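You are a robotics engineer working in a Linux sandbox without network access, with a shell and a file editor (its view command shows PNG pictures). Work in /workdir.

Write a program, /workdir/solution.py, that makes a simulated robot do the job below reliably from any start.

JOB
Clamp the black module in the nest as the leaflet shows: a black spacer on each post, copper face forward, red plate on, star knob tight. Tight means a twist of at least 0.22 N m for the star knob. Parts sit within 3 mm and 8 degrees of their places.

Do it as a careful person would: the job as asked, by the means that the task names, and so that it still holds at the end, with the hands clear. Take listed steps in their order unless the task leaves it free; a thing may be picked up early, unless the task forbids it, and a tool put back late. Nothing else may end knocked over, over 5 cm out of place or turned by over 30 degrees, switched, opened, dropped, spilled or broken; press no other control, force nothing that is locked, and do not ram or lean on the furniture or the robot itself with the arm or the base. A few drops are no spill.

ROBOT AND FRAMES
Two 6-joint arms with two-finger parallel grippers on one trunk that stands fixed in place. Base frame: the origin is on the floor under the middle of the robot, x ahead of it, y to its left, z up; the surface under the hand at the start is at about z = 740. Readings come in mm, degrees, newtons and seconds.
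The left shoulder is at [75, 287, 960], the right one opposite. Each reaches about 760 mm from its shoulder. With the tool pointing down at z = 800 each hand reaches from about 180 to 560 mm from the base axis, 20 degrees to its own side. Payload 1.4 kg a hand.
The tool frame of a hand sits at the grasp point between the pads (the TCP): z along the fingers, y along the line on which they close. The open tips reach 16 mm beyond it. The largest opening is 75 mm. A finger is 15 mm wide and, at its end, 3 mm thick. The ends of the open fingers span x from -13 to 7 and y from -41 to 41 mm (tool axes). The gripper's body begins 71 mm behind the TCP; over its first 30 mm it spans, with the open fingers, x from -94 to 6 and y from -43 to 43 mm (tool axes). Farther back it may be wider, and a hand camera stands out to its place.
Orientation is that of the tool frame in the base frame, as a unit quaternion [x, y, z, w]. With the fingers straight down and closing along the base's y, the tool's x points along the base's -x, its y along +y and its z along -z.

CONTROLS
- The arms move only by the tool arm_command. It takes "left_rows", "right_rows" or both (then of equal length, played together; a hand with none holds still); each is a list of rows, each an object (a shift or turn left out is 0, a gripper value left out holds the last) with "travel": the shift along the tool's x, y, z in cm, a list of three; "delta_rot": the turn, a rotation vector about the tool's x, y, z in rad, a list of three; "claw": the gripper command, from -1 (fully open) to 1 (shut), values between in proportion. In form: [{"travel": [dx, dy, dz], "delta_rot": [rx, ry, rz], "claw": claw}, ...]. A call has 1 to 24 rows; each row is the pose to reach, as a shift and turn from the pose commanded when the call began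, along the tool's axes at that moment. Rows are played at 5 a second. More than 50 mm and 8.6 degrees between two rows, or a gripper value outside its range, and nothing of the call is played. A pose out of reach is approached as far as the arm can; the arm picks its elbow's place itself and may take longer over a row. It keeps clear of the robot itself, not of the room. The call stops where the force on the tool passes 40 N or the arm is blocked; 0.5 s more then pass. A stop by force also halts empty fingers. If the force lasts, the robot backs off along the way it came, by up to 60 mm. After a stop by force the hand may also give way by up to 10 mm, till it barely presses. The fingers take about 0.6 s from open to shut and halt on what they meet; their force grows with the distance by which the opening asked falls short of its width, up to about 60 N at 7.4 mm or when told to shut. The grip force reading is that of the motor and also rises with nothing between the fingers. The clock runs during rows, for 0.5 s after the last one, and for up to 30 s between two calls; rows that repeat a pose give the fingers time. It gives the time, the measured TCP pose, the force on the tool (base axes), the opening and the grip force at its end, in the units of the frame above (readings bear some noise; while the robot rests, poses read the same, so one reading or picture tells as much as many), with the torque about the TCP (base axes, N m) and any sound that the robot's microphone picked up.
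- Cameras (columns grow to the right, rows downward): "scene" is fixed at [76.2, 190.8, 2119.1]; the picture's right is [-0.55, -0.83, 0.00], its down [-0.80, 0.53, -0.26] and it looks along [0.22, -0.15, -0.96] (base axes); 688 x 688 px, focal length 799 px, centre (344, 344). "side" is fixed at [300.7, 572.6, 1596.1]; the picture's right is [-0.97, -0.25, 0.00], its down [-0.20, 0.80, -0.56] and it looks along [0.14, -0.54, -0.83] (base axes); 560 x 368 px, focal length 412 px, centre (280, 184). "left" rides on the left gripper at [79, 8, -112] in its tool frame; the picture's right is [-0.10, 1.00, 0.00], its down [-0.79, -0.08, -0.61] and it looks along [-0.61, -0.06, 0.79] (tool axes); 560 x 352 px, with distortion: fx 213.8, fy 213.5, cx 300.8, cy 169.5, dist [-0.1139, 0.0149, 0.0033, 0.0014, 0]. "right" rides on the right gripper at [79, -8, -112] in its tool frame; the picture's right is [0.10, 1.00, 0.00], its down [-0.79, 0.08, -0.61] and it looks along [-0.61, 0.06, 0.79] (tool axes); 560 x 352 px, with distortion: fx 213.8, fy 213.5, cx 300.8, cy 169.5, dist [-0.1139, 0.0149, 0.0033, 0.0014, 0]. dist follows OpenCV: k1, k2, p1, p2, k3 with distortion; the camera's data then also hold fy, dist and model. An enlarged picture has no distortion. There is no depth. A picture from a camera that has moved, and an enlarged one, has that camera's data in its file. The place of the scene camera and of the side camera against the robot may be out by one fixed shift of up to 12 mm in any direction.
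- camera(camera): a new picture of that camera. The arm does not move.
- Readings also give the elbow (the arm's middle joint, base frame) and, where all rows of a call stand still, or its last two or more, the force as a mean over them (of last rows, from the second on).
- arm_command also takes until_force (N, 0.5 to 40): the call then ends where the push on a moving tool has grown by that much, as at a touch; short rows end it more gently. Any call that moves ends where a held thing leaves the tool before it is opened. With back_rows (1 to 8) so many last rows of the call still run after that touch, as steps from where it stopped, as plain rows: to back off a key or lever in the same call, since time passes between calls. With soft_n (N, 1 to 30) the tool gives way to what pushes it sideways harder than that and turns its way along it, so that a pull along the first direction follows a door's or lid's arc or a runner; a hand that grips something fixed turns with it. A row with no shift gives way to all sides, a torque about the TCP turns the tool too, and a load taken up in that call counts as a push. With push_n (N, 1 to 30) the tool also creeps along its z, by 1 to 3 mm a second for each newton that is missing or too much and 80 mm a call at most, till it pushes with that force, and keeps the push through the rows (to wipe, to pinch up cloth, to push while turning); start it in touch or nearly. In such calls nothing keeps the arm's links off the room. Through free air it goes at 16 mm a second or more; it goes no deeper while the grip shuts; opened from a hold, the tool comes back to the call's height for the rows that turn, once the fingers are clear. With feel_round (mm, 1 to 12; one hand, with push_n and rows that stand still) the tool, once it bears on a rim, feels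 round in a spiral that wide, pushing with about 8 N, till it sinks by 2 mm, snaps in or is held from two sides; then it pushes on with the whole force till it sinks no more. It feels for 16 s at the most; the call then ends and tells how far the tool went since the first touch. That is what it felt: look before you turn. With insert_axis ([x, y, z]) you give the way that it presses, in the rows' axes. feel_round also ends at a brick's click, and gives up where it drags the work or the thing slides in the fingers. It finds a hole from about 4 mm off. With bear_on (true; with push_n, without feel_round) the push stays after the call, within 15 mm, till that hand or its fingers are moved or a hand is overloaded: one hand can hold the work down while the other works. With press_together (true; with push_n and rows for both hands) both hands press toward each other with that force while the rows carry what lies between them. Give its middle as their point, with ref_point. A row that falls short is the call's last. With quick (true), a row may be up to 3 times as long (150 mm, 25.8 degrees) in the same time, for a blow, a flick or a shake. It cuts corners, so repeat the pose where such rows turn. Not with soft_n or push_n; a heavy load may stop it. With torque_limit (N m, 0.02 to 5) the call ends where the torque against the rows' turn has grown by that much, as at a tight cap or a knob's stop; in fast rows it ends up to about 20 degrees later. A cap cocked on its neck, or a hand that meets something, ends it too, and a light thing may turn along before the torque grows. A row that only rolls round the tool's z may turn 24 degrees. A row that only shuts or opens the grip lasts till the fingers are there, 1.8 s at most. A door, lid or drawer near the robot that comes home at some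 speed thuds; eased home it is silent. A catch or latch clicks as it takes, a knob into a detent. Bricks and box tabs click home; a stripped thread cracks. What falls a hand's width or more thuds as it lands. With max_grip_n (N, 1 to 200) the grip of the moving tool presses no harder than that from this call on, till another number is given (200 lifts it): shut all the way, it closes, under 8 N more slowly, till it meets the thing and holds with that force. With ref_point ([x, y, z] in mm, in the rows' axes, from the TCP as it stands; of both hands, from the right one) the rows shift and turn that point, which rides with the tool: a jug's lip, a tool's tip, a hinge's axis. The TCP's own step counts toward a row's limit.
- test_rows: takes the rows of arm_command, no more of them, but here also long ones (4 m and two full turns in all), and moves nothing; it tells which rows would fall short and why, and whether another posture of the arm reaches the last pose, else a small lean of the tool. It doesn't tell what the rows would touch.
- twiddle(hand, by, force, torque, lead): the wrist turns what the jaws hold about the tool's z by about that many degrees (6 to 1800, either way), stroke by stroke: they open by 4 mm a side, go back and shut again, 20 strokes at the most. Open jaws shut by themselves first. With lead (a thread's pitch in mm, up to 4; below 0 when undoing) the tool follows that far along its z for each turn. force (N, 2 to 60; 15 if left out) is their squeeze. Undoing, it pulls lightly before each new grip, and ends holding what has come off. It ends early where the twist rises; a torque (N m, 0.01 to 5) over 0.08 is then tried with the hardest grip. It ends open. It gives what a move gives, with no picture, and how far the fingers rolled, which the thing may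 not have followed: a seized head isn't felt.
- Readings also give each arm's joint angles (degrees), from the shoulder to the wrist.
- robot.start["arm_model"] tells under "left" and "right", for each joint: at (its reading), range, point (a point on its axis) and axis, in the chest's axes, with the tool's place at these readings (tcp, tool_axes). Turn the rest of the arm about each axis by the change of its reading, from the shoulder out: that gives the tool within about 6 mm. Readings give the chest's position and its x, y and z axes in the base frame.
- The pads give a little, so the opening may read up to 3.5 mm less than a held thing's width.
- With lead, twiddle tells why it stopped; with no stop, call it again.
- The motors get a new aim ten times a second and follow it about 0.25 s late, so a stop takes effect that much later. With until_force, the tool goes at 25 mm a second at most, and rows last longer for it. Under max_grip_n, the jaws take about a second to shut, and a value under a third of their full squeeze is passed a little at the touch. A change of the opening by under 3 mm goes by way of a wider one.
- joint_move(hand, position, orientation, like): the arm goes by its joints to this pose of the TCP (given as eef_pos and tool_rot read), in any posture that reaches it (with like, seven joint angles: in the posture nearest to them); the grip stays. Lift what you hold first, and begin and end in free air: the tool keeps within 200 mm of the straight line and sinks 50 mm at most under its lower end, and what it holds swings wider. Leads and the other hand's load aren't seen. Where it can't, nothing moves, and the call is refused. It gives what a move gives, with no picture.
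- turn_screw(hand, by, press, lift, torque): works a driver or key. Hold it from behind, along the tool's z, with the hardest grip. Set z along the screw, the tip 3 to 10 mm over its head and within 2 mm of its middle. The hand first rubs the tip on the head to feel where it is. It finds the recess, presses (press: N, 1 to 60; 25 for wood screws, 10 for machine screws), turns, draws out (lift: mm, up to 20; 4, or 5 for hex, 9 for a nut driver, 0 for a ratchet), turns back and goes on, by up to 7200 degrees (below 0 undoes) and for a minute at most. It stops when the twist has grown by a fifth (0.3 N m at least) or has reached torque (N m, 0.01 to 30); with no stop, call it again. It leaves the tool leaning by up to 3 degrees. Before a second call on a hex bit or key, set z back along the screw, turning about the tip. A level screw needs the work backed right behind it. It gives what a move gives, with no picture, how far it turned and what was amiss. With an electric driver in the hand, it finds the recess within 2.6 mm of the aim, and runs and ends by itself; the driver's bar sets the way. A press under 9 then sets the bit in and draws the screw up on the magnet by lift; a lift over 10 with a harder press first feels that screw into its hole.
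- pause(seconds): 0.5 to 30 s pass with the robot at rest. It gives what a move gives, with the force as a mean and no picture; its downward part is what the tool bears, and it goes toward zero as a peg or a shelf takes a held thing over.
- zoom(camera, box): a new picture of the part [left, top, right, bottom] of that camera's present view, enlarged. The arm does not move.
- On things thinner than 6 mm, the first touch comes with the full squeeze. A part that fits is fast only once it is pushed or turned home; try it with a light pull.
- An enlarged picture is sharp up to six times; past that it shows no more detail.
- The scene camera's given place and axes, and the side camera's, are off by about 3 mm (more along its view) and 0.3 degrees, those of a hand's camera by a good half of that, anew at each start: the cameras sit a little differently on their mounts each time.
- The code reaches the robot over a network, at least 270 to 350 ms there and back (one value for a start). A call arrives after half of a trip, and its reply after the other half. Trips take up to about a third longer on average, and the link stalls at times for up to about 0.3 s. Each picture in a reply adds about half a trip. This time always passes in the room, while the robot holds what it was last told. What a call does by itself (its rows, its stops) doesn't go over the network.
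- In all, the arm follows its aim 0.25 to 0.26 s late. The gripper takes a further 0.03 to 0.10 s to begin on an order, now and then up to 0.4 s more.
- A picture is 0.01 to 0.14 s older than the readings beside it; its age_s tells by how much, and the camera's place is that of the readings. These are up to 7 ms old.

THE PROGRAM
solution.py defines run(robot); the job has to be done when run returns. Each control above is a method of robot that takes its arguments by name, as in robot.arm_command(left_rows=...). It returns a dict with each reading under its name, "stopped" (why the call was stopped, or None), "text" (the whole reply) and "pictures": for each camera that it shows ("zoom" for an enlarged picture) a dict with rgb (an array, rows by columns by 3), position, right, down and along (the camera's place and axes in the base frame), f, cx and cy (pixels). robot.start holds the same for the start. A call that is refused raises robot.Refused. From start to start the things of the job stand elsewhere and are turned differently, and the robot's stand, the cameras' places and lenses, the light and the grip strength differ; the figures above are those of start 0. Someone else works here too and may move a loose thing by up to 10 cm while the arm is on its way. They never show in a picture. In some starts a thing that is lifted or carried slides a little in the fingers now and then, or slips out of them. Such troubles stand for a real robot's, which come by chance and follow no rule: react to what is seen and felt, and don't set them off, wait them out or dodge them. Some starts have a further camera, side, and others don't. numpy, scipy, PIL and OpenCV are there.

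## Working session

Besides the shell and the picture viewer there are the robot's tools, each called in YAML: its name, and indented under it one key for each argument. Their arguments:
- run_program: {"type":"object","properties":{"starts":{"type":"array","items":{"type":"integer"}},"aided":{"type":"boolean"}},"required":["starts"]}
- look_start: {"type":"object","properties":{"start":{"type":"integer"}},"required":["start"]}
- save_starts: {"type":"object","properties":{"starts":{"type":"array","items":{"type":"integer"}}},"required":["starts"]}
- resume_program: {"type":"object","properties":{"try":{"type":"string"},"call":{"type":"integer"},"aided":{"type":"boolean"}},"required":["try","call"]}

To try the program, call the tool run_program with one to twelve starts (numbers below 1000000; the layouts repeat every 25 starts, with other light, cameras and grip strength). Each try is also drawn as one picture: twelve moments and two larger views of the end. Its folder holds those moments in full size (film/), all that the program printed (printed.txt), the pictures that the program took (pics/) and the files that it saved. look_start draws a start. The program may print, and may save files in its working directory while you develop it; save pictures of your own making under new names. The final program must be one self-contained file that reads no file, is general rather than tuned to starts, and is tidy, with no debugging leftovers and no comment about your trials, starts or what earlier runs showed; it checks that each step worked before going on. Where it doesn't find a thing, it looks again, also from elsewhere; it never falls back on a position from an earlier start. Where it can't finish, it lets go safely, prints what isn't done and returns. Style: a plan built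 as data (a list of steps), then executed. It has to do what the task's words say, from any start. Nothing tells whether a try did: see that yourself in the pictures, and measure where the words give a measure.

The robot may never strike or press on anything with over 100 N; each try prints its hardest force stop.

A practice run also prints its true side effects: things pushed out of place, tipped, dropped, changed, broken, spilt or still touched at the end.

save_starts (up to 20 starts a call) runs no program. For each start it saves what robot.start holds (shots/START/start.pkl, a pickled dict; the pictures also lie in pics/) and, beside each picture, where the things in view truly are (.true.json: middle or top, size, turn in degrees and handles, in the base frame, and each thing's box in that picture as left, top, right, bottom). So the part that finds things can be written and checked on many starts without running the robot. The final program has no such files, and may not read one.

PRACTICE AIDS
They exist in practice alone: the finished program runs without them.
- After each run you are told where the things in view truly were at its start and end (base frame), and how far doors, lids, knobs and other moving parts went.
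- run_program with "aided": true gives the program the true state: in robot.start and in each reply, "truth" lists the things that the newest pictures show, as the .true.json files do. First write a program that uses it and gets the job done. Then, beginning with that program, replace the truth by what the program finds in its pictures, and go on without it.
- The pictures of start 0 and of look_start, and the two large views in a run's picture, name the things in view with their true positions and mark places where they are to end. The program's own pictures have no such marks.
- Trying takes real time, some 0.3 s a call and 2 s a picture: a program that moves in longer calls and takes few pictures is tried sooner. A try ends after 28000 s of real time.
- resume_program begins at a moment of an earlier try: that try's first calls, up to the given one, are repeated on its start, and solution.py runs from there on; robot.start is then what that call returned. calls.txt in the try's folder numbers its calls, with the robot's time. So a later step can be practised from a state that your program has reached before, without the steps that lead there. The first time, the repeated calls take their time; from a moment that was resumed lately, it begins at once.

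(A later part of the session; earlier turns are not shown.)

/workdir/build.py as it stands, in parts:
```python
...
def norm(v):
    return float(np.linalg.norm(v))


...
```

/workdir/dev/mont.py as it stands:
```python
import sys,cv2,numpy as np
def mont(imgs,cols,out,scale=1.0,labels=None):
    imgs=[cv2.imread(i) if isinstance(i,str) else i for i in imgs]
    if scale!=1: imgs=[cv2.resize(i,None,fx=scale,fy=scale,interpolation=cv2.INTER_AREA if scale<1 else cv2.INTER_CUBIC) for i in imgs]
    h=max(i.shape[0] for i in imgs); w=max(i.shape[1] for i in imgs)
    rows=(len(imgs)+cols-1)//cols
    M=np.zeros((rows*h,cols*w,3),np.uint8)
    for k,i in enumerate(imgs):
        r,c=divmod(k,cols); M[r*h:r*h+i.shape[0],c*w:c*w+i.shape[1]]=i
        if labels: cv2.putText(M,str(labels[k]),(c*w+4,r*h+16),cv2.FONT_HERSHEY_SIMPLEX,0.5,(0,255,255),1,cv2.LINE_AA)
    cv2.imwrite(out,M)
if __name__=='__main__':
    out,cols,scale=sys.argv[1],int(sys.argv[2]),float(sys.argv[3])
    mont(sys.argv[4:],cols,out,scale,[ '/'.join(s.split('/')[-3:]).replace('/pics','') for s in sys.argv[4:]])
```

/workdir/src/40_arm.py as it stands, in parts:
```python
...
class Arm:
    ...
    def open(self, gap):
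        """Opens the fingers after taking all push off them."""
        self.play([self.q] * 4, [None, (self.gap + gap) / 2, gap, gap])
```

run_program:
  starts: [25,26,27,29,31,32]

```text
start 25: the program ran to its end; ended at 799 s after 358 calls; force stops 0; side effects: none; picture: runs/015_start25/film.png
truly, at the start (base frame, mm): sample module middle [440.0, -178.0, 761.0], turned -173.0 degrees; clamp plate middle [491.0, -267.0, 750.0], turned 170.0 degrees; nest spacer middle [478.0, 379.0, 748.0], turned 25.0 degrees; nest spacer middle [421.0, 319.0, 748.0], turned 32.0 degrees; nest spacer middle [454.0, 30.0, 748.0], turned 23.0 degrees; nest spacer middle [446.0, 175.0, 748.0], turned -136.0 degrees; star knob middle [445.0, -104.0, 757.0], turned -23.0 degrees; long sleeve middle [498.0, -675.0, 773.0], turned -90.0 degrees; long sleeve middle [563.0, -675.0, 773.0], turned -90.0 degrees
truly, at the end (base frame, mm): sample module middle [535.0, 28.0, 771.0], turned -90.0 degrees; clamp plate middle [552.0, 28.0, 802.0], turned -90.0 degrees; nest spacer middle [524.0, 92.0, 784.0], turned -3.0 degrees; nest spacer middle [524.0, -38.0, 784.0], turned 2.0 degrees; nest spacer middle [582.0, 93.0, 784.0], turned 42.0 degrees; nest spacer middle [582.0, -38.0, 784.0], turned -149.0 degrees; star knob middle [571.0, 27.0, 815.0], turned -116.0 degrees; long sleeve middle [498.0, -675.0, 773.0], turned -90.0 degrees
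The module is clamped and the knob is tight.

start 26: the program ran to its end; ended at 752 s after 318 calls; force stops 0; side effects: none; picture: runs/015_start26/film.png
truly, at the start (base frame, mm): sample module middle [322.0, 36.0, 761.0], turned 67.0 degrees; clamp plate middle [422.0, -221.0, 750.0], turned -124.0 degrees; nest spacer middle [359.0, 176.0, 748.0], turned 74.0 degrees; nest spacer middle [476.0, 199.0, 748.0], turned -172.0 degrees; nest spacer middle [382.0, 21.0, 748.0], turned 86.0 degrees; nest spacer middle [318.0, 170.0, 748.0], turned 6.0 degrees; star knob middle [292.0, -120.0, 757.0], turned -14.0 degrees; nest leaflet middle [632.0, 71.0, 873.0], turned -86.0 degrees
truly, at the end (base frame, mm): sample module middle [435.0, 27.0, 771.0], turned -90.0 degrees; clamp plate middle [452.0, 26.0, 802.0], turned -90.0 degrees; nest spacer middle [482.0, 92.0, 784.0], turned 52.0 degrees; nest spacer middle [424.0, 92.0, 784.0], turned 148.0 degrees; nest spacer middle [424.0, -38.0, 784.0], turned 41.0 degrees; nest spacer middle [482.0, -38.0, 784.0], turned -33.0 degrees; star knob middle [471.0, 27.0, 815.0], turned -25.0 degrees; long sleeve middle [398.0, -675.0, 773.0], turned -90.0 degrees; electronic load middle [383.0, 770.0, 799.0], turned -90.0 degrees; long sleeve middle [463.0, -675.0, 773.0], turned -90.0 degrees
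The module is clamped and the knob is tight.

start 27: the program ran to its end; ended at 409 s after 218 calls; force stops 0; side effects: none; picture: runs/015_start27/film.png
truly, at the start (base frame, mm): sample module middle [345.0, 41.0, 761.0], turned -64.0 degrees; clamp plate middle [390.0, -362.0, 750.0], turned 172.0 degrees; nest spacer middle [539.0, 303.0, 748.0], turned 141.0 degrees; nest spacer middle [414.0, 312.0, 748.0], turned 64.0 degrees; nest spacer middle [577.0, 197.0, 748.0], turned -168.0 degrees; nest spacer middle [350.0, 137.0, 748.0], turned 156.0 degrees; star knob middle [328.0, -214.0, 757.0], turned 170.0 degrees; electronic load middle [383.0, 670.0, 799.0], turned -90.0 degrees; nest leaflet middle [642.0, -71.0, 873.0], turned -87.0 degrees
truly, at the end (base frame, mm): sample module middle [345.0, 41.0, 761.0], turned -64.0 degrees; clamp plate middle [390.0, -362.0, 750.0], turned 172.0 degrees; nest spacer middle [482.0, -8.0, 784.0], turned 103.0 degrees; nest spacer middle [424.0, -8.0, 784.0], turned 33.0 degrees; nest spacer middle [424.0, -138.0, 784.0], turned -161.0 degrees; nest spacer middle [482.0, -138.0, 784.0], turned 118.0 degrees; star knob middle [328.0, -214.0, 757.0], turned 170.0 degrees; electronic load middle [383.0, 670.0, 799.0], turned -90.0 degrees; long sleeve middle [398.0, -775.0, 773.0], turned -90.0 degrees
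Trouble (put the module in its pocket, copper face forward): the module is not where it was seen
Trouble (put the module in its pocket, copper face forward): the module is not where it was seen
Trouble (put the module in its pocket, copper face forward): the module is not where it was seen
Trouble (put the module in its pocket, copper face forward): the module is not where it was seen
Trouble (put the module in its pocket, copper face forward): the module is not where it was seen
Trouble (put the module in its pocket, copper face forward): the module is not where it was seen
Not done: put the module in its pocket, copper face forward; put the red plate on; set the star knob on the stud; tighten the star knob; check the plate and take the hands clear

start 29: the program ran to its end; ended at 349 s after 203 calls; force stops 0; side effects: none; picture: runs/015_start29/film.png
truly, at the start (base frame, mm): sample module middle [367.0, -59.0, 761.0], turned -29.0 degrees; clamp plate middle [418.0, -438.0, 750.0], turned 146.0 degrees; nest spacer middle [469.0, 32.0, 748.0], turned 170.0 degrees; nest spacer middle [337.0, 156.0, 748.0], turned -6.0 degrees; nest spacer middle [447.0, -297.0, 748.0], turned 179.0 degrees; nest spacer middle [512.0, 22.0, 748.0], turned 76.0 degrees; star knob middle [361.0, -228.0, 757.0], turned -92.0 degrees; electronic load middle [433.0, 620.0, 799.0], turned -90.0 degrees; nest leaflet middle [693.0, -153.0, 873.0], turned -92.0 degrees
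truly, at the end (base frame, mm): sample module middle [367.0, -59.0, 761.0], turned -29.0 degrees; clamp plate middle [418.0, -438.0, 750.0], turned 146.0 degrees; nest spacer middle [474.0, -58.0, 784.0], turned -176.0 degrees; nest spacer middle [532.0, -188.0, 784.0], turned -39.0 degrees; nest spacer middle [532.0, -58.0, 784.0], turned -149.0 degrees; nest spacer middle [474.0, -188.0, 784.0], turned 51.0 degrees; star knob middle [361.0, -228.0, 757.0], turned -92.0 degrees; electronic load middle [433.0, 620.0, 799.0], turned -90.0 degrees
Trouble (put the module in its pocket, copper face forward): the module is not where it was seen
Trouble (put the module in its pocket, copper face forward): the module is not where it was seen
Trouble (put the module in its pocket, copper face forward): the module is not where it was seen
Trouble (put the module in its pocket, copper face forward): the module is not where it was seen
Trouble (put the module in its pocket, copper face forward): the module is not where it was seen
Trouble (put the module in its pocket, copper face forward): the module is not where it was seen
Not done: put the module in its pocket, copper face forward; put the red plate on; set the star knob on the stud; tighten the star knob; check the plate and take the hands clear

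start 31: the program ran to its end; ended at 698 s after 323 calls; force stops 0; side effects: none; picture: runs/015_start31/film.png
truly, at the start (base frame, mm): sample module middle [464.0, 33.0, 761.0], turned -111.0 degrees; clamp plate middle [495.0, -400.0, 750.0], turned 38.0 degrees; nest spacer middle [413.0, -167.0, 748.0], turned 157.0 degrees; nest spacer middle [553.0, 124.0, 748.0], turned -170.0 degrees; nest spacer middle [396.0, -56.0, 748.0], turned 28.0 degrees; nest spacer middle [529.0, 14.0, 748.0], turned 118.0 degrees; star knob middle [473.0, -196.0, 757.0], turned -110.0 degrees; electronic load middle [483.0, 620.0, 799.0], turned -90.0 degrees
truly, at the end (base frame, mm): sample module middle [535.0, -124.0, 771.0], turned -90.0 degrees; clamp plate middle [553.0, -123.0, 802.0], turned -90.0 degrees; nest spacer middle [582.0, -188.0, 784.0], turned 145.0 degrees; nest spacer middle [524.0, -188.0, 784.0], turned 141.0 degrees; nest spacer middle [582.0, -58.0, 784.0], turned 15.0 degrees; nest spacer middle [524.0, -58.0, 784.0], turned 104.0 degrees; star knob middle [571.0, -123.0, 815.0], turned -154.0 degrees; electronic load middle [483.0, 620.0, 799.0], turned -90.0 degrees
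The module is clamped and the knob is tight.

start 32: the program ran to its end; ended at 787 s after 353 calls; force stops 0; side effects: none; picture: runs/015_start32/film.png
truly, at the start (base frame, mm): sample module middle [441.0, 135.0, 761.0], turned 172.0 degrees; clamp plate middle [586.0, -265.0, 750.0], turned -155.0 degrees; nest spacer middle [302.0, -78.0, 748.0], turned 77.0 degrees; nest spacer middle [440.0, 70.0, 748.0], turned 179.0 degrees; nest spacer middle [293.0, 125.0, 748.0], turned 25.0 degrees; nest spacer middle [344.0, 19.0, 748.0], turned -120.0 degrees; star knob middle [262.0, 49.0, 757.0], turned 34.0 degrees; nest leaflet middle [641.0, 53.0, 873.0], turned -93.0 degrees
truly, at the end (base frame, mm): sample module middle [435.0, -73.0, 771.0], turned -90.0 degrees; clamp plate middle [453.0, -73.0, 802.0], turned -90.0 degrees; nest spacer middle [482.0, -138.0, 784.0], turned 57.0 degrees; nest spacer middle [424.0, -138.0, 784.0], turned 149.0 degrees; nest spacer middle [424.0, -8.0, 784.0], turned -7.0 degrees; nest spacer middle [482.0, -8.0, 784.0], turned -136.0 degrees; star knob middle [471.0, -73.0, 815.0], turned -90.0 degrees; electronic load middle [383.0, 670.0, 799.0], turned -90.0 degrees; long sleeve middle [398.0, -775.0, 773.0], turned -90.0 degrees
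Trouble (put the module in its pocket, copper face forward): the module is not where it was seen
Trouble (put the module in its pocket, copper face forward): the module is not where it was seen
The module is clamped and the knob is tight.
```

```bash
cd /workdir; for s in 25 26 31 32; do echo "== $s"; grep TIGHT runs/015_start$s/log.txt; grep -c twist runs/015_start$s/log.txt; grep -E "twist|STOP|SOUND" runs/015_start$s/log.txt | tail -14 | cut -c1-100; done; for s in 27 29 32; do echo == $s; grep -E "sight \[|TROUBLE|transfer" runs/015_start$s/log.txt | grep -A9 "transfer module" | head -12 | cut -c1-120; done
```

```text
== 25
[0] TIGHT 0.8
44
[330] twist 30 60.0 59.24 0.19 38.7 [ 0.2  1.5 -0.6]
[332] twist 31 60.0 59.45 0.19 39.8 [1.  1.7 0.4]
[334] twist 32 60.0 58.94 0.19 39.4 [1.1 1.8 0.7]
[336] twist 33 60.0 59.24 0.12 39.4 [1.  1.3 2. ]
[338] twist 34 60.0 59.01 0.14 39.0 [-0.6  1.2  0.6]
[340] twist 35 60.0 59.25 0.19 38.5 [ 0.2  1.7 -0.2]
[342] twist 36 60.0 59.06 0.13 38.3 [0.8 1.6 0.5]
[344] twist 37 60.0 59.25 0.14 36.9 [2.  2.8 1. ]
[346] twist 38 60.0 58.7 0.34 36.1 [-0.3  1.2 -0.3]
[348] twist 39 12.0 10.25 0.31 35.2 [-0.8  1.8  1. ]
[349] twist 39 24.0 21.8 0.46 35.2 [-0.5  1.7  1.1]
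[350] twist 39 36.0 32.93 0.55 35.2 [-0.4  1.3  0.3]
[351] twist 39 48.0 44.58 0.76 35.2 [-0.2  1.3  0.1]
[352] twist 39 60.0 56.01 0.86 35.2 [-0.5  1.3 -0.1]
== 26
[0] TIGHT 0.5
39
[286] twist 25 60.0 59.47 0.12 38.6 [ 0.6  0.6 -0.6]
[288] twist 26 60.0 59.22 0.15 38.0 [ 0.2  1.1 -1.7]
[290] twist 27 60.0 59.46 0.13 37.7 [-0.2  1.4 -1.3]
[292] twist 28 60.0 59.56 0.07 36.3 [ 0.7  0.9 -1.9]
[294] twist 29 60.0 59.48 0.1 35.4 [ 0.4  1.3 -1.5]
[296] twist 30 60.0 59.19 0.15 35.6 [ 0.4  1.9 -1.5]
[298] twist 31 60.0 59.07 0.12 35.5 [ 0.3  1.2 -1.1]
[300] twist 32 60.0 59.46 0.08 36.4 [-0.2  0.8 -1.2]
[302] twist 33 60.0 59.51 0.13 36.5 [-0.2  0.5 -1.3]
[304] twist 34 60.0 59.55 0.14 36.7 [ 0.1  1.9 -0.6]
[306] twist 35 60.0 59.47 0.14 37.4 [ 0.1  0.9 -1.7]
[308] twist 36 60.0 59.31 0.12 38.0 [-0.2  1.3 -1.1]
[310] twist 37 60.0 58.97 0.17 38.2 [ 0.3  1.1 -1.6]
[312] twist 38 60.0 55.83 0.73 38.3 [ 0.6  1.7 -0.3]
== 31
[0] TIGHT 0.5
41
[292] twist 27 60.0 59.09 0.18 37.6 [-0.   1.2  0.1]
[294] twist 28 60.0 59.14 0.15 37.6 [0.1 1.9 0.8]
[296] twist 29 60.0 59.03 0.15 38.7 [0.1 2.1 0.1]
[298] twist 30 60.0 59.05 0.15 39.3 [0.2 2.1 0.3]
[300] twist 31 60.0 59.16 0.18 39.6 [-0.5  0.6 -1. ]
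[302] twist 32 60.0 59.02 0.12 39.6 [0.1 2.2 0.2]
[304] twist 33 60.0 59.02 0.13 39.4 [0.2 2.  0.4]
[306] twist 34 60.0 59.22 0.13 39.1 [-0.2  0.8 -0.2]
[308] twist 35 60.0 59.25 0.15 38.2 [-0.1  1.9  0.8]
[310] twist 36 60.0 59.39 0.17 37.3 [-0.1  1.7  0.4]
[312] twist 37 60.0 59.11 0.12 36.6 [0.2 2.4 0.1]
[314] twist 38 60.0 58.26 0.38 35.8 [-0.4  1.2  1.1]
[316] twist 39 12.0 9.47 0.42 35.8 [-2.1  1.3  1.7]
[317] twist 39 24.0 21.01 0.64 35.8 [-1.7  1.8  1.6]
== 32
[0] TIGHT 0.8
45
[327] twist 31 60.0 59.51 0.12 35.5 [ 0.7 -1.7 -2. ]
[329] twist 32 60.0 59.86 0.07 35.7 [ 1.1 -0.4 -2.3]
[331] twist 33 60.0 59.86 0.08 36.1 [ 0.5 -1.4 -1.7]
[333] twist 34 60.0 59.73 0.09 36.8 [ 0.2 -1.1 -2.5]
[335] twist 35 60.0 59.73 0.06 37.4 [-0.5 -2.  -2.4]
[337] twist 36 60.0 58.93 0.21 37.4 [ 0.5 -3.4 -3.6]
[339] twist 37 12.0 10.89 0.21 37.4 [ 1.8 -1.2 -2.6]
[340] twist 37 24.0 22.85 0.27 37.4 [ 1.4 -1.6 -2.9]
[341] twist 37 36.0 34.4 0.35 37.5 [ 1.4 -1.4 -2.8]
[342] twist 37 48.0 45.8 0.4 37.5 [ 1.8 -1.2 -2.9]
[343] twist 37 60.0 57.08 0.5 37.5 [ 0.9 -0.9 -2.8]
[345] twist 38 12.0 8.84 0.6 38.5 [ 1.3  0.7 -0.6]
[346] twist 38 24.0 19.8 0.73 38.5 [ 2.   0.8 -1. ]
[347] twist 38 36.0 30.22 0.99 38.5 [ 1.9  0.8 -0.6]
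== 27
[144] transfer module right True 0 17.19
[149] sight [(0.87, 41, 0.95), (0.58, 21, 0.73)]
[151] sight [(0.94, 194, 0.82)]
[155] sight [(0.88, 179, 0.74)]
[155] TROUBLE put the module in its pocket, copper face forward the module is not where it was seen
[159] transfer module right True 0 17.21
[161] sight [(0.82, 37, 0.95), (0.57, 23, 0.77)]
[163] sight [(0.94, 191, 0.85)]
[167] sight [(0.89, 187, 0.73)]
[167] TROUBLE put the module in its pocket, copper face forward the module is not where it was seen
[171] transfer module right True 0 17.21
[173] sight [(0.83, 38, 0.94), (0.51, 18, 0.72)]
== 29
[145] transfer module right True 0 20.96
[147] sight [(0.97, 33, 0.91), (0.68, 28, 0.76)]
[149] sight [(0.99, 165, 0.78)]
[149] TROUBLE put the module in its pocket, copper face forward the module is not where it was seen
[155] transfer module right True 0 20.96
[157] sight [(1.0, 33, 0.91), (0.6, 26, 0.79)]
[159] sight [(0.99, 164, 0.77)]
[159] TROUBLE put the module in its pocket, copper face forward the module is not where it was seen
[165] transfer module right True 0 20.96
[167] sight [(0.95, 36, 0.91), (0.64, 29, 0.78)]
[169] sight [(0.99, 166, 0.78)]
[169] TROUBLE put the module in its pocket, copper face forward the module is not where it was seen
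== 32
[139] transfer module left False 10 33.5
[142] sight [(0.92, 34, 0.92), (0.57, 44, 0.75)]
[144] sight [(0.89, 148, 0.9)]
[148] sight [(0.9, 157, 0.84)]
[156] transfer module right True 10 17.43
[160] sight [(0.91, 40, 0.92), (0.53, 16, 0.73)]
[162] sight [(0.92, 181, 0.92)]
[166] sight [(0.9, 179, 0.79)]
[166] TROUBLE put the module in its pocket, copper face forward the module is not where it was seen
[170] transfer module right True 10 17.53
[172] sight [(0.95, 39, 0.92), (0.48, 14, 0.78)]
[174] sight [(0.91, 182, 0.91)]
```

```bash
cd /workdir && grep -B1 -E "sight \[" runs/015_start27/log.txt | grep -E "^\[(151|155)\]" | cut -c1-100;  grep -B1 -E "sight \[" runs/015_start29/log.txt | grep -E "^\[(149)\]" | cut -c1-100; n1=$(grep -E "^\[155\]  fit" runs/015_start27/log.txt | awk '{printf "%03d",$3}'); n0=$(grep -E "^\[151\]  fit" runs/015_start27/log.txt | awk '{printf "%03d",$3}');  n2=$(grep -E "^\[149\]  fit" runs/015_start29/log.txt | awk '{printf "%03d",$3}'); n3=$(grep -E "^\[166\]  fit" runs/015_start32/log.txt | awk '{printf "%03d",$3}'); python3 dev/mont.py /tmp/m.png 2 0.8 runs/015_start27/f$n0.jpg runs/015_start27/f$n1.jpg runs/015_start29/f$n2.jpg runs/015_start32/f$n3.jpg
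```

```text
[151]  fit 51 sight 0.94 194 [-0.   0.1  0.8 -0.1  0.1 -0.1]
[151] sight [(0.94, 194, 0.82)]
[155]  fit 52 sight 0.88 179 [ 0.  -0.1  0.9 -0.1  0.2 -0. ]
[155] sight [(0.88, 179, 0.74)]
[149]  fit 53 sight 0.99 165 [ 1.6  0.2  0.9  0.   0.4 -0.2]
[149] sight [(0.99, 165, 0.78)]
```

View /tmp/m.png

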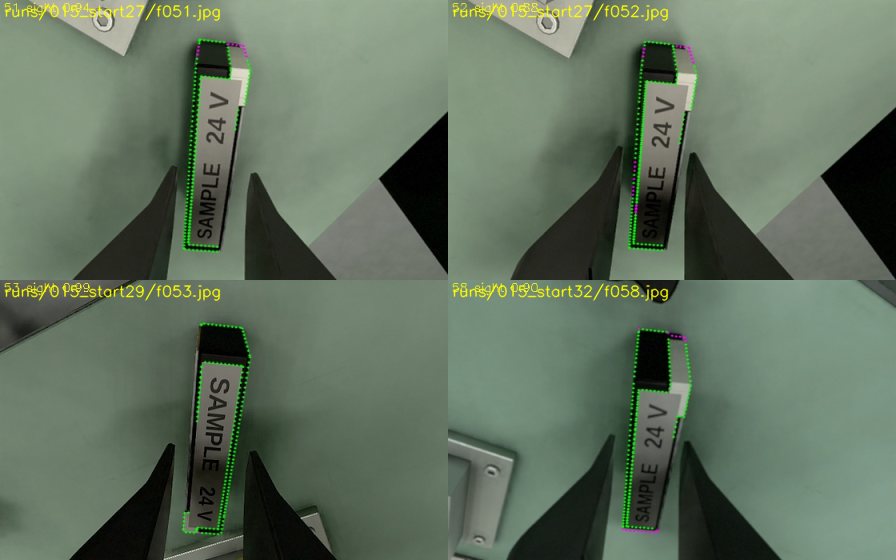

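```bash
cd /workdir && cat > dev/stat.py <<'EOF'
import sys,glob,re,collections,numpy as np
np.set_printoptions(suppress=True,precision=2,linewidth=170)
S=collections.defaultdict(list)
num=lambda s:[float(x) for x in re.findall(r'-?\d+\.?\d*(?:e-?\d+)?',s)]
for f in sorted(sum([glob.glob(f'/workdir/runs/{p}*/log.txt') for p in sys.argv[1:]],[])):
    kind='-'; ev=[]
    for l in open(f):
        p=l.split()
        if len(p)<2 or not l.startswith('['): continue
        rest=l.split(None,2)[2] if len(p)>2 else ''
        if p[1]=='transfer': kind=p[2]
        elif p[1]=='fit' and p[3] in('sight_held','sight_nest','calibrate'): S[p[3],kind].append(num(rest)[1:3])
        elif p[1]=='sight':
            v=np.array(num(rest)).reshape(-1,3); v=v[np.argsort(-v[:,0]*v[:,2]**4)]; S['sight',kind].append(v[0])
            if len(v)>1: S['flipratio',kind].append([v[1,0]*v[1,2]**4/max(v[0,0]*v[0,2]**4,1e-9)])
        elif p[1]=='confirm': v=num(rest); S['confirm',kind].append([np.linalg.norm(v[:3])]+v[3:])
        elif p[1] in('trimmed','seen'): v=num(rest); S[p[1],kind].append([np.hypot(*v[:2]),v[2]])
        elif p[1]=='shut': v=num(rest); S['shut',kind].append(v[:3]+v[6:])
        if p[1] in('wiggled','STOPPED','SOUND','TROUBLE'): ev.append(p[0]+p[1][:4]+':'+kind)
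    print(f.split('/')[-2],' '.join(ev)[:300])
for k in sorted(S):
    v=np.array(S[k]); print(*k,len(v),'min',v.min(0),'med',np.median(v,0),'max',v.max(0))
EOF
python3 dev/stat.py 015; head -c 600 runs/015_start26/calls.txt; grep -il "click\|thud\|crack" runs/015*/calls.txt
```

```text
015_start25 
015_start26 
015_start27 [155]TROU:module [167]TROU:module [179]TROU:module [190]TROU:module [202]TROU:module [214]TROU:module
015_start29 [112]wigg:spacer [149]TROU:module [159]TROU:module [169]TROU:module [179]TROU:module [189]TROU:module [199]TROU:module
015_start31 
015_start32 [166]TROU:module [178]TROU:module [254]wigg:knob
calibrate - 73 min [  0.48 204.  ] med [  0.91 326.  ] max [  1. 532.]
confirm knob 12 min [ 0.24  0.78 29.    0.92] med [ 0.62  0.99 39.5   0.95] max [  1.07   1.   137.     0.99]
confirm module 4 min [ 0.75  0.84 53.    0.9 ] med [ 0.87  0.96 80.5   0.91] max [  1.02   1.   100.     0.92]
confirm plate 4 min [ 0.1   0.89 86.    0.96] med [  0.47   0.98 103.     0.98] max [  0.71   1.   116.     0.98]
confirm spacer 24 min [ 0.    0.94 19.    0.9 ] med [ 0.37  1.   26.5   0.98] max [ 0.58  1.   32.    0.99]
flipratio module 20 min [0.21] med [0.28] max [0.39]
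flipratio plate 5 min [0.94] med [0.97] max [0.98]
seen knob 4 min [ 1.14 -1.8 ] med [ 1.25 -0.6 ] max [1.8 0.2]
seen module 4 min [ 0.98 -0.8 ] med [1.43 1.25] max [1.86 1.5 ]
seen plate 4 min [ 0.9 -1.5] med [1.38 0.05] max [1.9 1. ]
seen spacer 24 min [ 0.  -2.1] med [ 0.97 -0.4 ] max [2.24 2.  ]
shut knob 4 min [-0.7 -1.3 -1.7 35.1] med [ 0.1   0.35  0.2  35.4 ] max [ 1.3  1.2  1.  35.6]
shut module 6 min [-1.3 -0.8 -2.1 19.2] med [-0.45 -0.1   0.05 19.25] max [ 1.5  0.   1.7 19.4]
shut plate 5 min [-1.6 -1.8 -1.2 11.5] med [-0.7  0.5 -0.6 11.7] max [ 2.   1.1  0.2 59.5]
shut spacer 25 min [-2.3 -1.5 -2.2 20.1] med [-1.  -0.2 -0.8 20.6] max [ 0.6  1.6  0.5 21.1]
sight knob 12 min [ 0.78 39.    0.98] med [ 0.95 78.    0.99] max [ 1. 92.  1.]
sight module 54 min [ 0.82 32.    0.72] med [  0.92 164.     0.9 ] max [  1.   194.     0.95]
sight plate 15 min [ 0.98 96.    0.96] med [  1.   133.     0.98] max [  1.   174.     0.99]
sight spacer 75 min [ 0.67 37.    0.94] med [ 0.99 91.    1.  ] max [  1. 135.   1.]
sight_held knob 9 min [ 0.18 13.  ] med [ 0.94 57.  ] max [ 1. 79.]
sight_held module 14 min [0. 0.] med [ 0.8 64. ] max [  1. 146.]
sight_held plate 9 min [  0.86 118.  ] med [  0.99 142.  ] max [  1. 171.]
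sight_held spacer 56 min [0.02 1.  ] med [ 0.98 48.  ] max [ 1. 77.]
sight_nest knob 24 min [  0.81 220.  ] med [  0.94 333.5 ] max [  0.97 461.  ]
sight_nest module 12 min [  0.93 237.  ] med [  0.97 324.  ] max [  0.99 380.  ]
sight_nest plate 12 min [ 0.55 22.  ] med [  0.96 103.  ] max [  1. 553.]
sight_nest spacer 72 min [  0.91 305.  ] med [  0.97 410.  ] max [  0.99 557.  ]
trimmed knob 4 min [0.58 9.3 ] med [ 0.6  14.35] max [ 0.61 15.9 ]
trimmed module 4 min [ 0.5 25.2] med [ 0.83 28.25] max [ 2.33 30.2 ]
trimmed plate 4 min [ 0.22 16.3 ] med [ 0.86 19.25] max [ 1.53 21.5 ]
trimmed spacer 24 min [ 0.22 29.3 ] med [ 0.6 32.2] max [ 1.41 34.5 ]
1 1.1 s joint_move
2 5.6 s arm_command
3 6.7 s joint_move
4 11.9 s arm_command
5 12.3 s zoom
6 13.2 s zoom
7 15.5 s zoom
8 16.8 s zoom
9 18.5 s zoom
10 19.7 s zoom
11 21.0 s zoom
12 22.2 s zoom
13 23.3 s zoom
14 29.9 s arm_command
15 31.5 s arm_command
16 31.8 s zoom
17 38.2 s arm_command
18 39.9 s arm_command
19 40.3 s zoom
20 44.6 s arm_command
21 45.0 s zoom
22 51.6 s arm_command
23 54.4 s arm_command
24 54.9 s zoom
25 61.7 s arm_command
26 63.3 s arm_command
27 63.7 s zoom
28 71.0 s arm_command
29 72.3 s arm_command
30 78.1 s arm_command
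31 79.6 s arm_command
32 80.0 s zoom
33 85.8 s arm_c
```

```bash
cd /workdir && for s in 25 26 27 29 31 32; do echo == $s; awk '/transfer/{k=$3} /sight_held/{ if (p) print $0; p=0; if ($5<0.7){print k, $0; p=1}}' runs/015_start$s/log.txt | cut -c1-110; done; grep -B8 -A4 wiggled runs/015_start29/log.txt | cut -c1-100;  grep -B4 -A4 wiggled runs/015_start32/log.txt | cut -c1-100
```

```text
== 25
module [160]  fit 53 sight_held 0.38 57 [ 0.1 -0.5 -0.1 -0.1 -0.4 -0.4]
[160]  fit 54 sight_held 0.6 92 [ 2.9 -1.   2.  -0.4 -1.8 -0.4]
module [160]  fit 54 sight_held 0.6 92 [ 2.9 -1.   2.  -0.4 -1.8 -0.4]
[179]  fit 59 sight_held 0.77 50 [-0.1  0.1 -0.9  0.   0.  -0. ]
knob [252]  fit 83 sight_held 0.18 13 [-0.   0.3  0.   0.1  0.1  0. ]
[252]  fit 84 sight_held 0.93 71 [-1.7 -1.8 -2.1 -0.4  0.1  0.2]
== 26
spacer [109]  fit 34 sight_held 0.46 17 [ 0.4 -0.2 -0.4 -0.  -0.1 -0. ]
[109]  fit 35 sight_held 1.0 34 [ 0.9  0.5 -0.7  1.   1.  -0.1]
== 27
== 29
spacer [131]  fit 44 sight_held 0.02 1 [-0.1 -0.   0.1 -0.   0.   0. ]
[131]  fit 45 sight_held 1.0 69 [ 2.1  0.  -1.8  0.  -0.   0.1]
== 31
spacer [50]  fit 16 sight_held 0.66 46 [ 0.1 -0.6  0.  -0.   0.2  0.1]
[50]  fit 17 sight_held 1.0 68 [-0.3 -0.8 -0.   0.2  0.6  0.1]
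spacer [62]  fit 20 sight_held 0.43 9 [-0.1 -0.   0.3 -0.   0.   0. ]
[62]  fit 21 sight_held 0.88 22 [ 0.  -0.7  0.4  0.3  0.6  0.1]
spacer [85]  fit 30 sight_held 0.41 7 [ 0.1 -0.2 -0.3 -0.1 -0.   0. ]
[85]  fit 31 sight_held 0.88 14 [ 0.7 -2.3  1.2 -1.7 -0.7  0.1]
spacer [145]  fit 50 sight_held 0.17 7 [ 0.3  0.1 -0.3  0.  -0.1 -0. ]
[145]  fit 51 sight_held 0.96 43 [ 1.5  1.1 -0.9  0.2 -0.4 -0. ]
module [170]  fit 61 sight_held 0.0 0 [-0. -0.  0. -0.  0. -0.]
[170]  fit 62 sight_held 0.81 72 [ 1.  -1.3  2.  -0.4 -0.8 -0.7]
module [180]  fit 65 sight_held 0.18 13 [-0.3 -0.   0.4  0.   0.1 -0. ]
[180]  fit 66 sight_held 0.83 54 [-1.1 -0.9  0.1 -0.1  0.4 -0.4]
== 32
spacer [112]  fit 37 sight_held 0.56 10 [ 0.2 -0.  -0.1 -0.  -0.   0. ]
[112]  fit 38 sight_held 0.98 46 [ 0.2 -0.4 -0.1 -0.3  0.6  0.1]
module [195]  fit 67 sight_held 0.47 44 [-0.1 -0.5  0.5 -0.2  0.1 -0.4]
[195]  fit 68 sight_held 0.86 77 [-0.6 -1.1  0.5 -0.2 -1.1 -0.1]
[103] shut [-1.9  0.9 -0.3  0.1 -0.2  0. ] 20.6
[106]  fit 35 sight_held 1.0 59 [ 0.8 -0.3 -1.5 -0.1 -0.2 -0. ]
[107]  fit 36 sight_nest 0.99 399 [ 0.   0.4  1.4  0.2  0.4 -0.3]
[109]  fit 37 sight_nest 0.99 397 [-0.2 -0.6 -0.6  0.1  0.  -0. ]
[109] above [ 0.4 -0.3 33.3]
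[109] trimmed [ 0.4 -0.3 33.3]
[110] down [-1.3 -0.4 27.7] [ 1.6 -0.4  4.6]
[111] down [-0.2  0.3 27. ] [1.6 0.5 9.5]
[112] wiggled [-1.1  0.8 12.7] [1.1 2.1 1.3]
[113] down [-1.2  0.3  3.4] [-5.5 -2.7  0.2]
[114] down [-1.1  0.8  0.2] [-1.6  0.1  2.9]
[115]  fit 38 sight_held 1.0 55 [ 0.5 -0.  -0.4  0.1  0.  -0. ]
[115] seen [-0.7  0.6 -0.2] [-1.6  0.1  2.9]
[250] above [ 0.6 -1.8 10.4]
[251] trimmed [-0.  -0.6  9.3]
[252] down [-0.4 -0.8  6.9] [5.9 3.6 4.3]
[253] down [ 0.1 -0.8  6. ] [ 0.  -0.3  7. ]
[254] wiggled [-1.2  1.7 -1.4] [-2.3 -0.1  2.2]
[255]  fit 90 sight_held 0.89 57 [ 0.1  0.3 -0.4  0.2 -0.2  0.1]
[255] seen [-1.   1.5 -1.8] [-2.3 -0.1  2.2]
[258]  fit 91 sight_nest 0.91 405 [ 1.9  1.8 -1.5  0.4 -0.  -0.1]
[258]  fit 92 confirm 1.0 46 [-0.9 -0.3 -0.3  0.2 -0.1  0.4]
```

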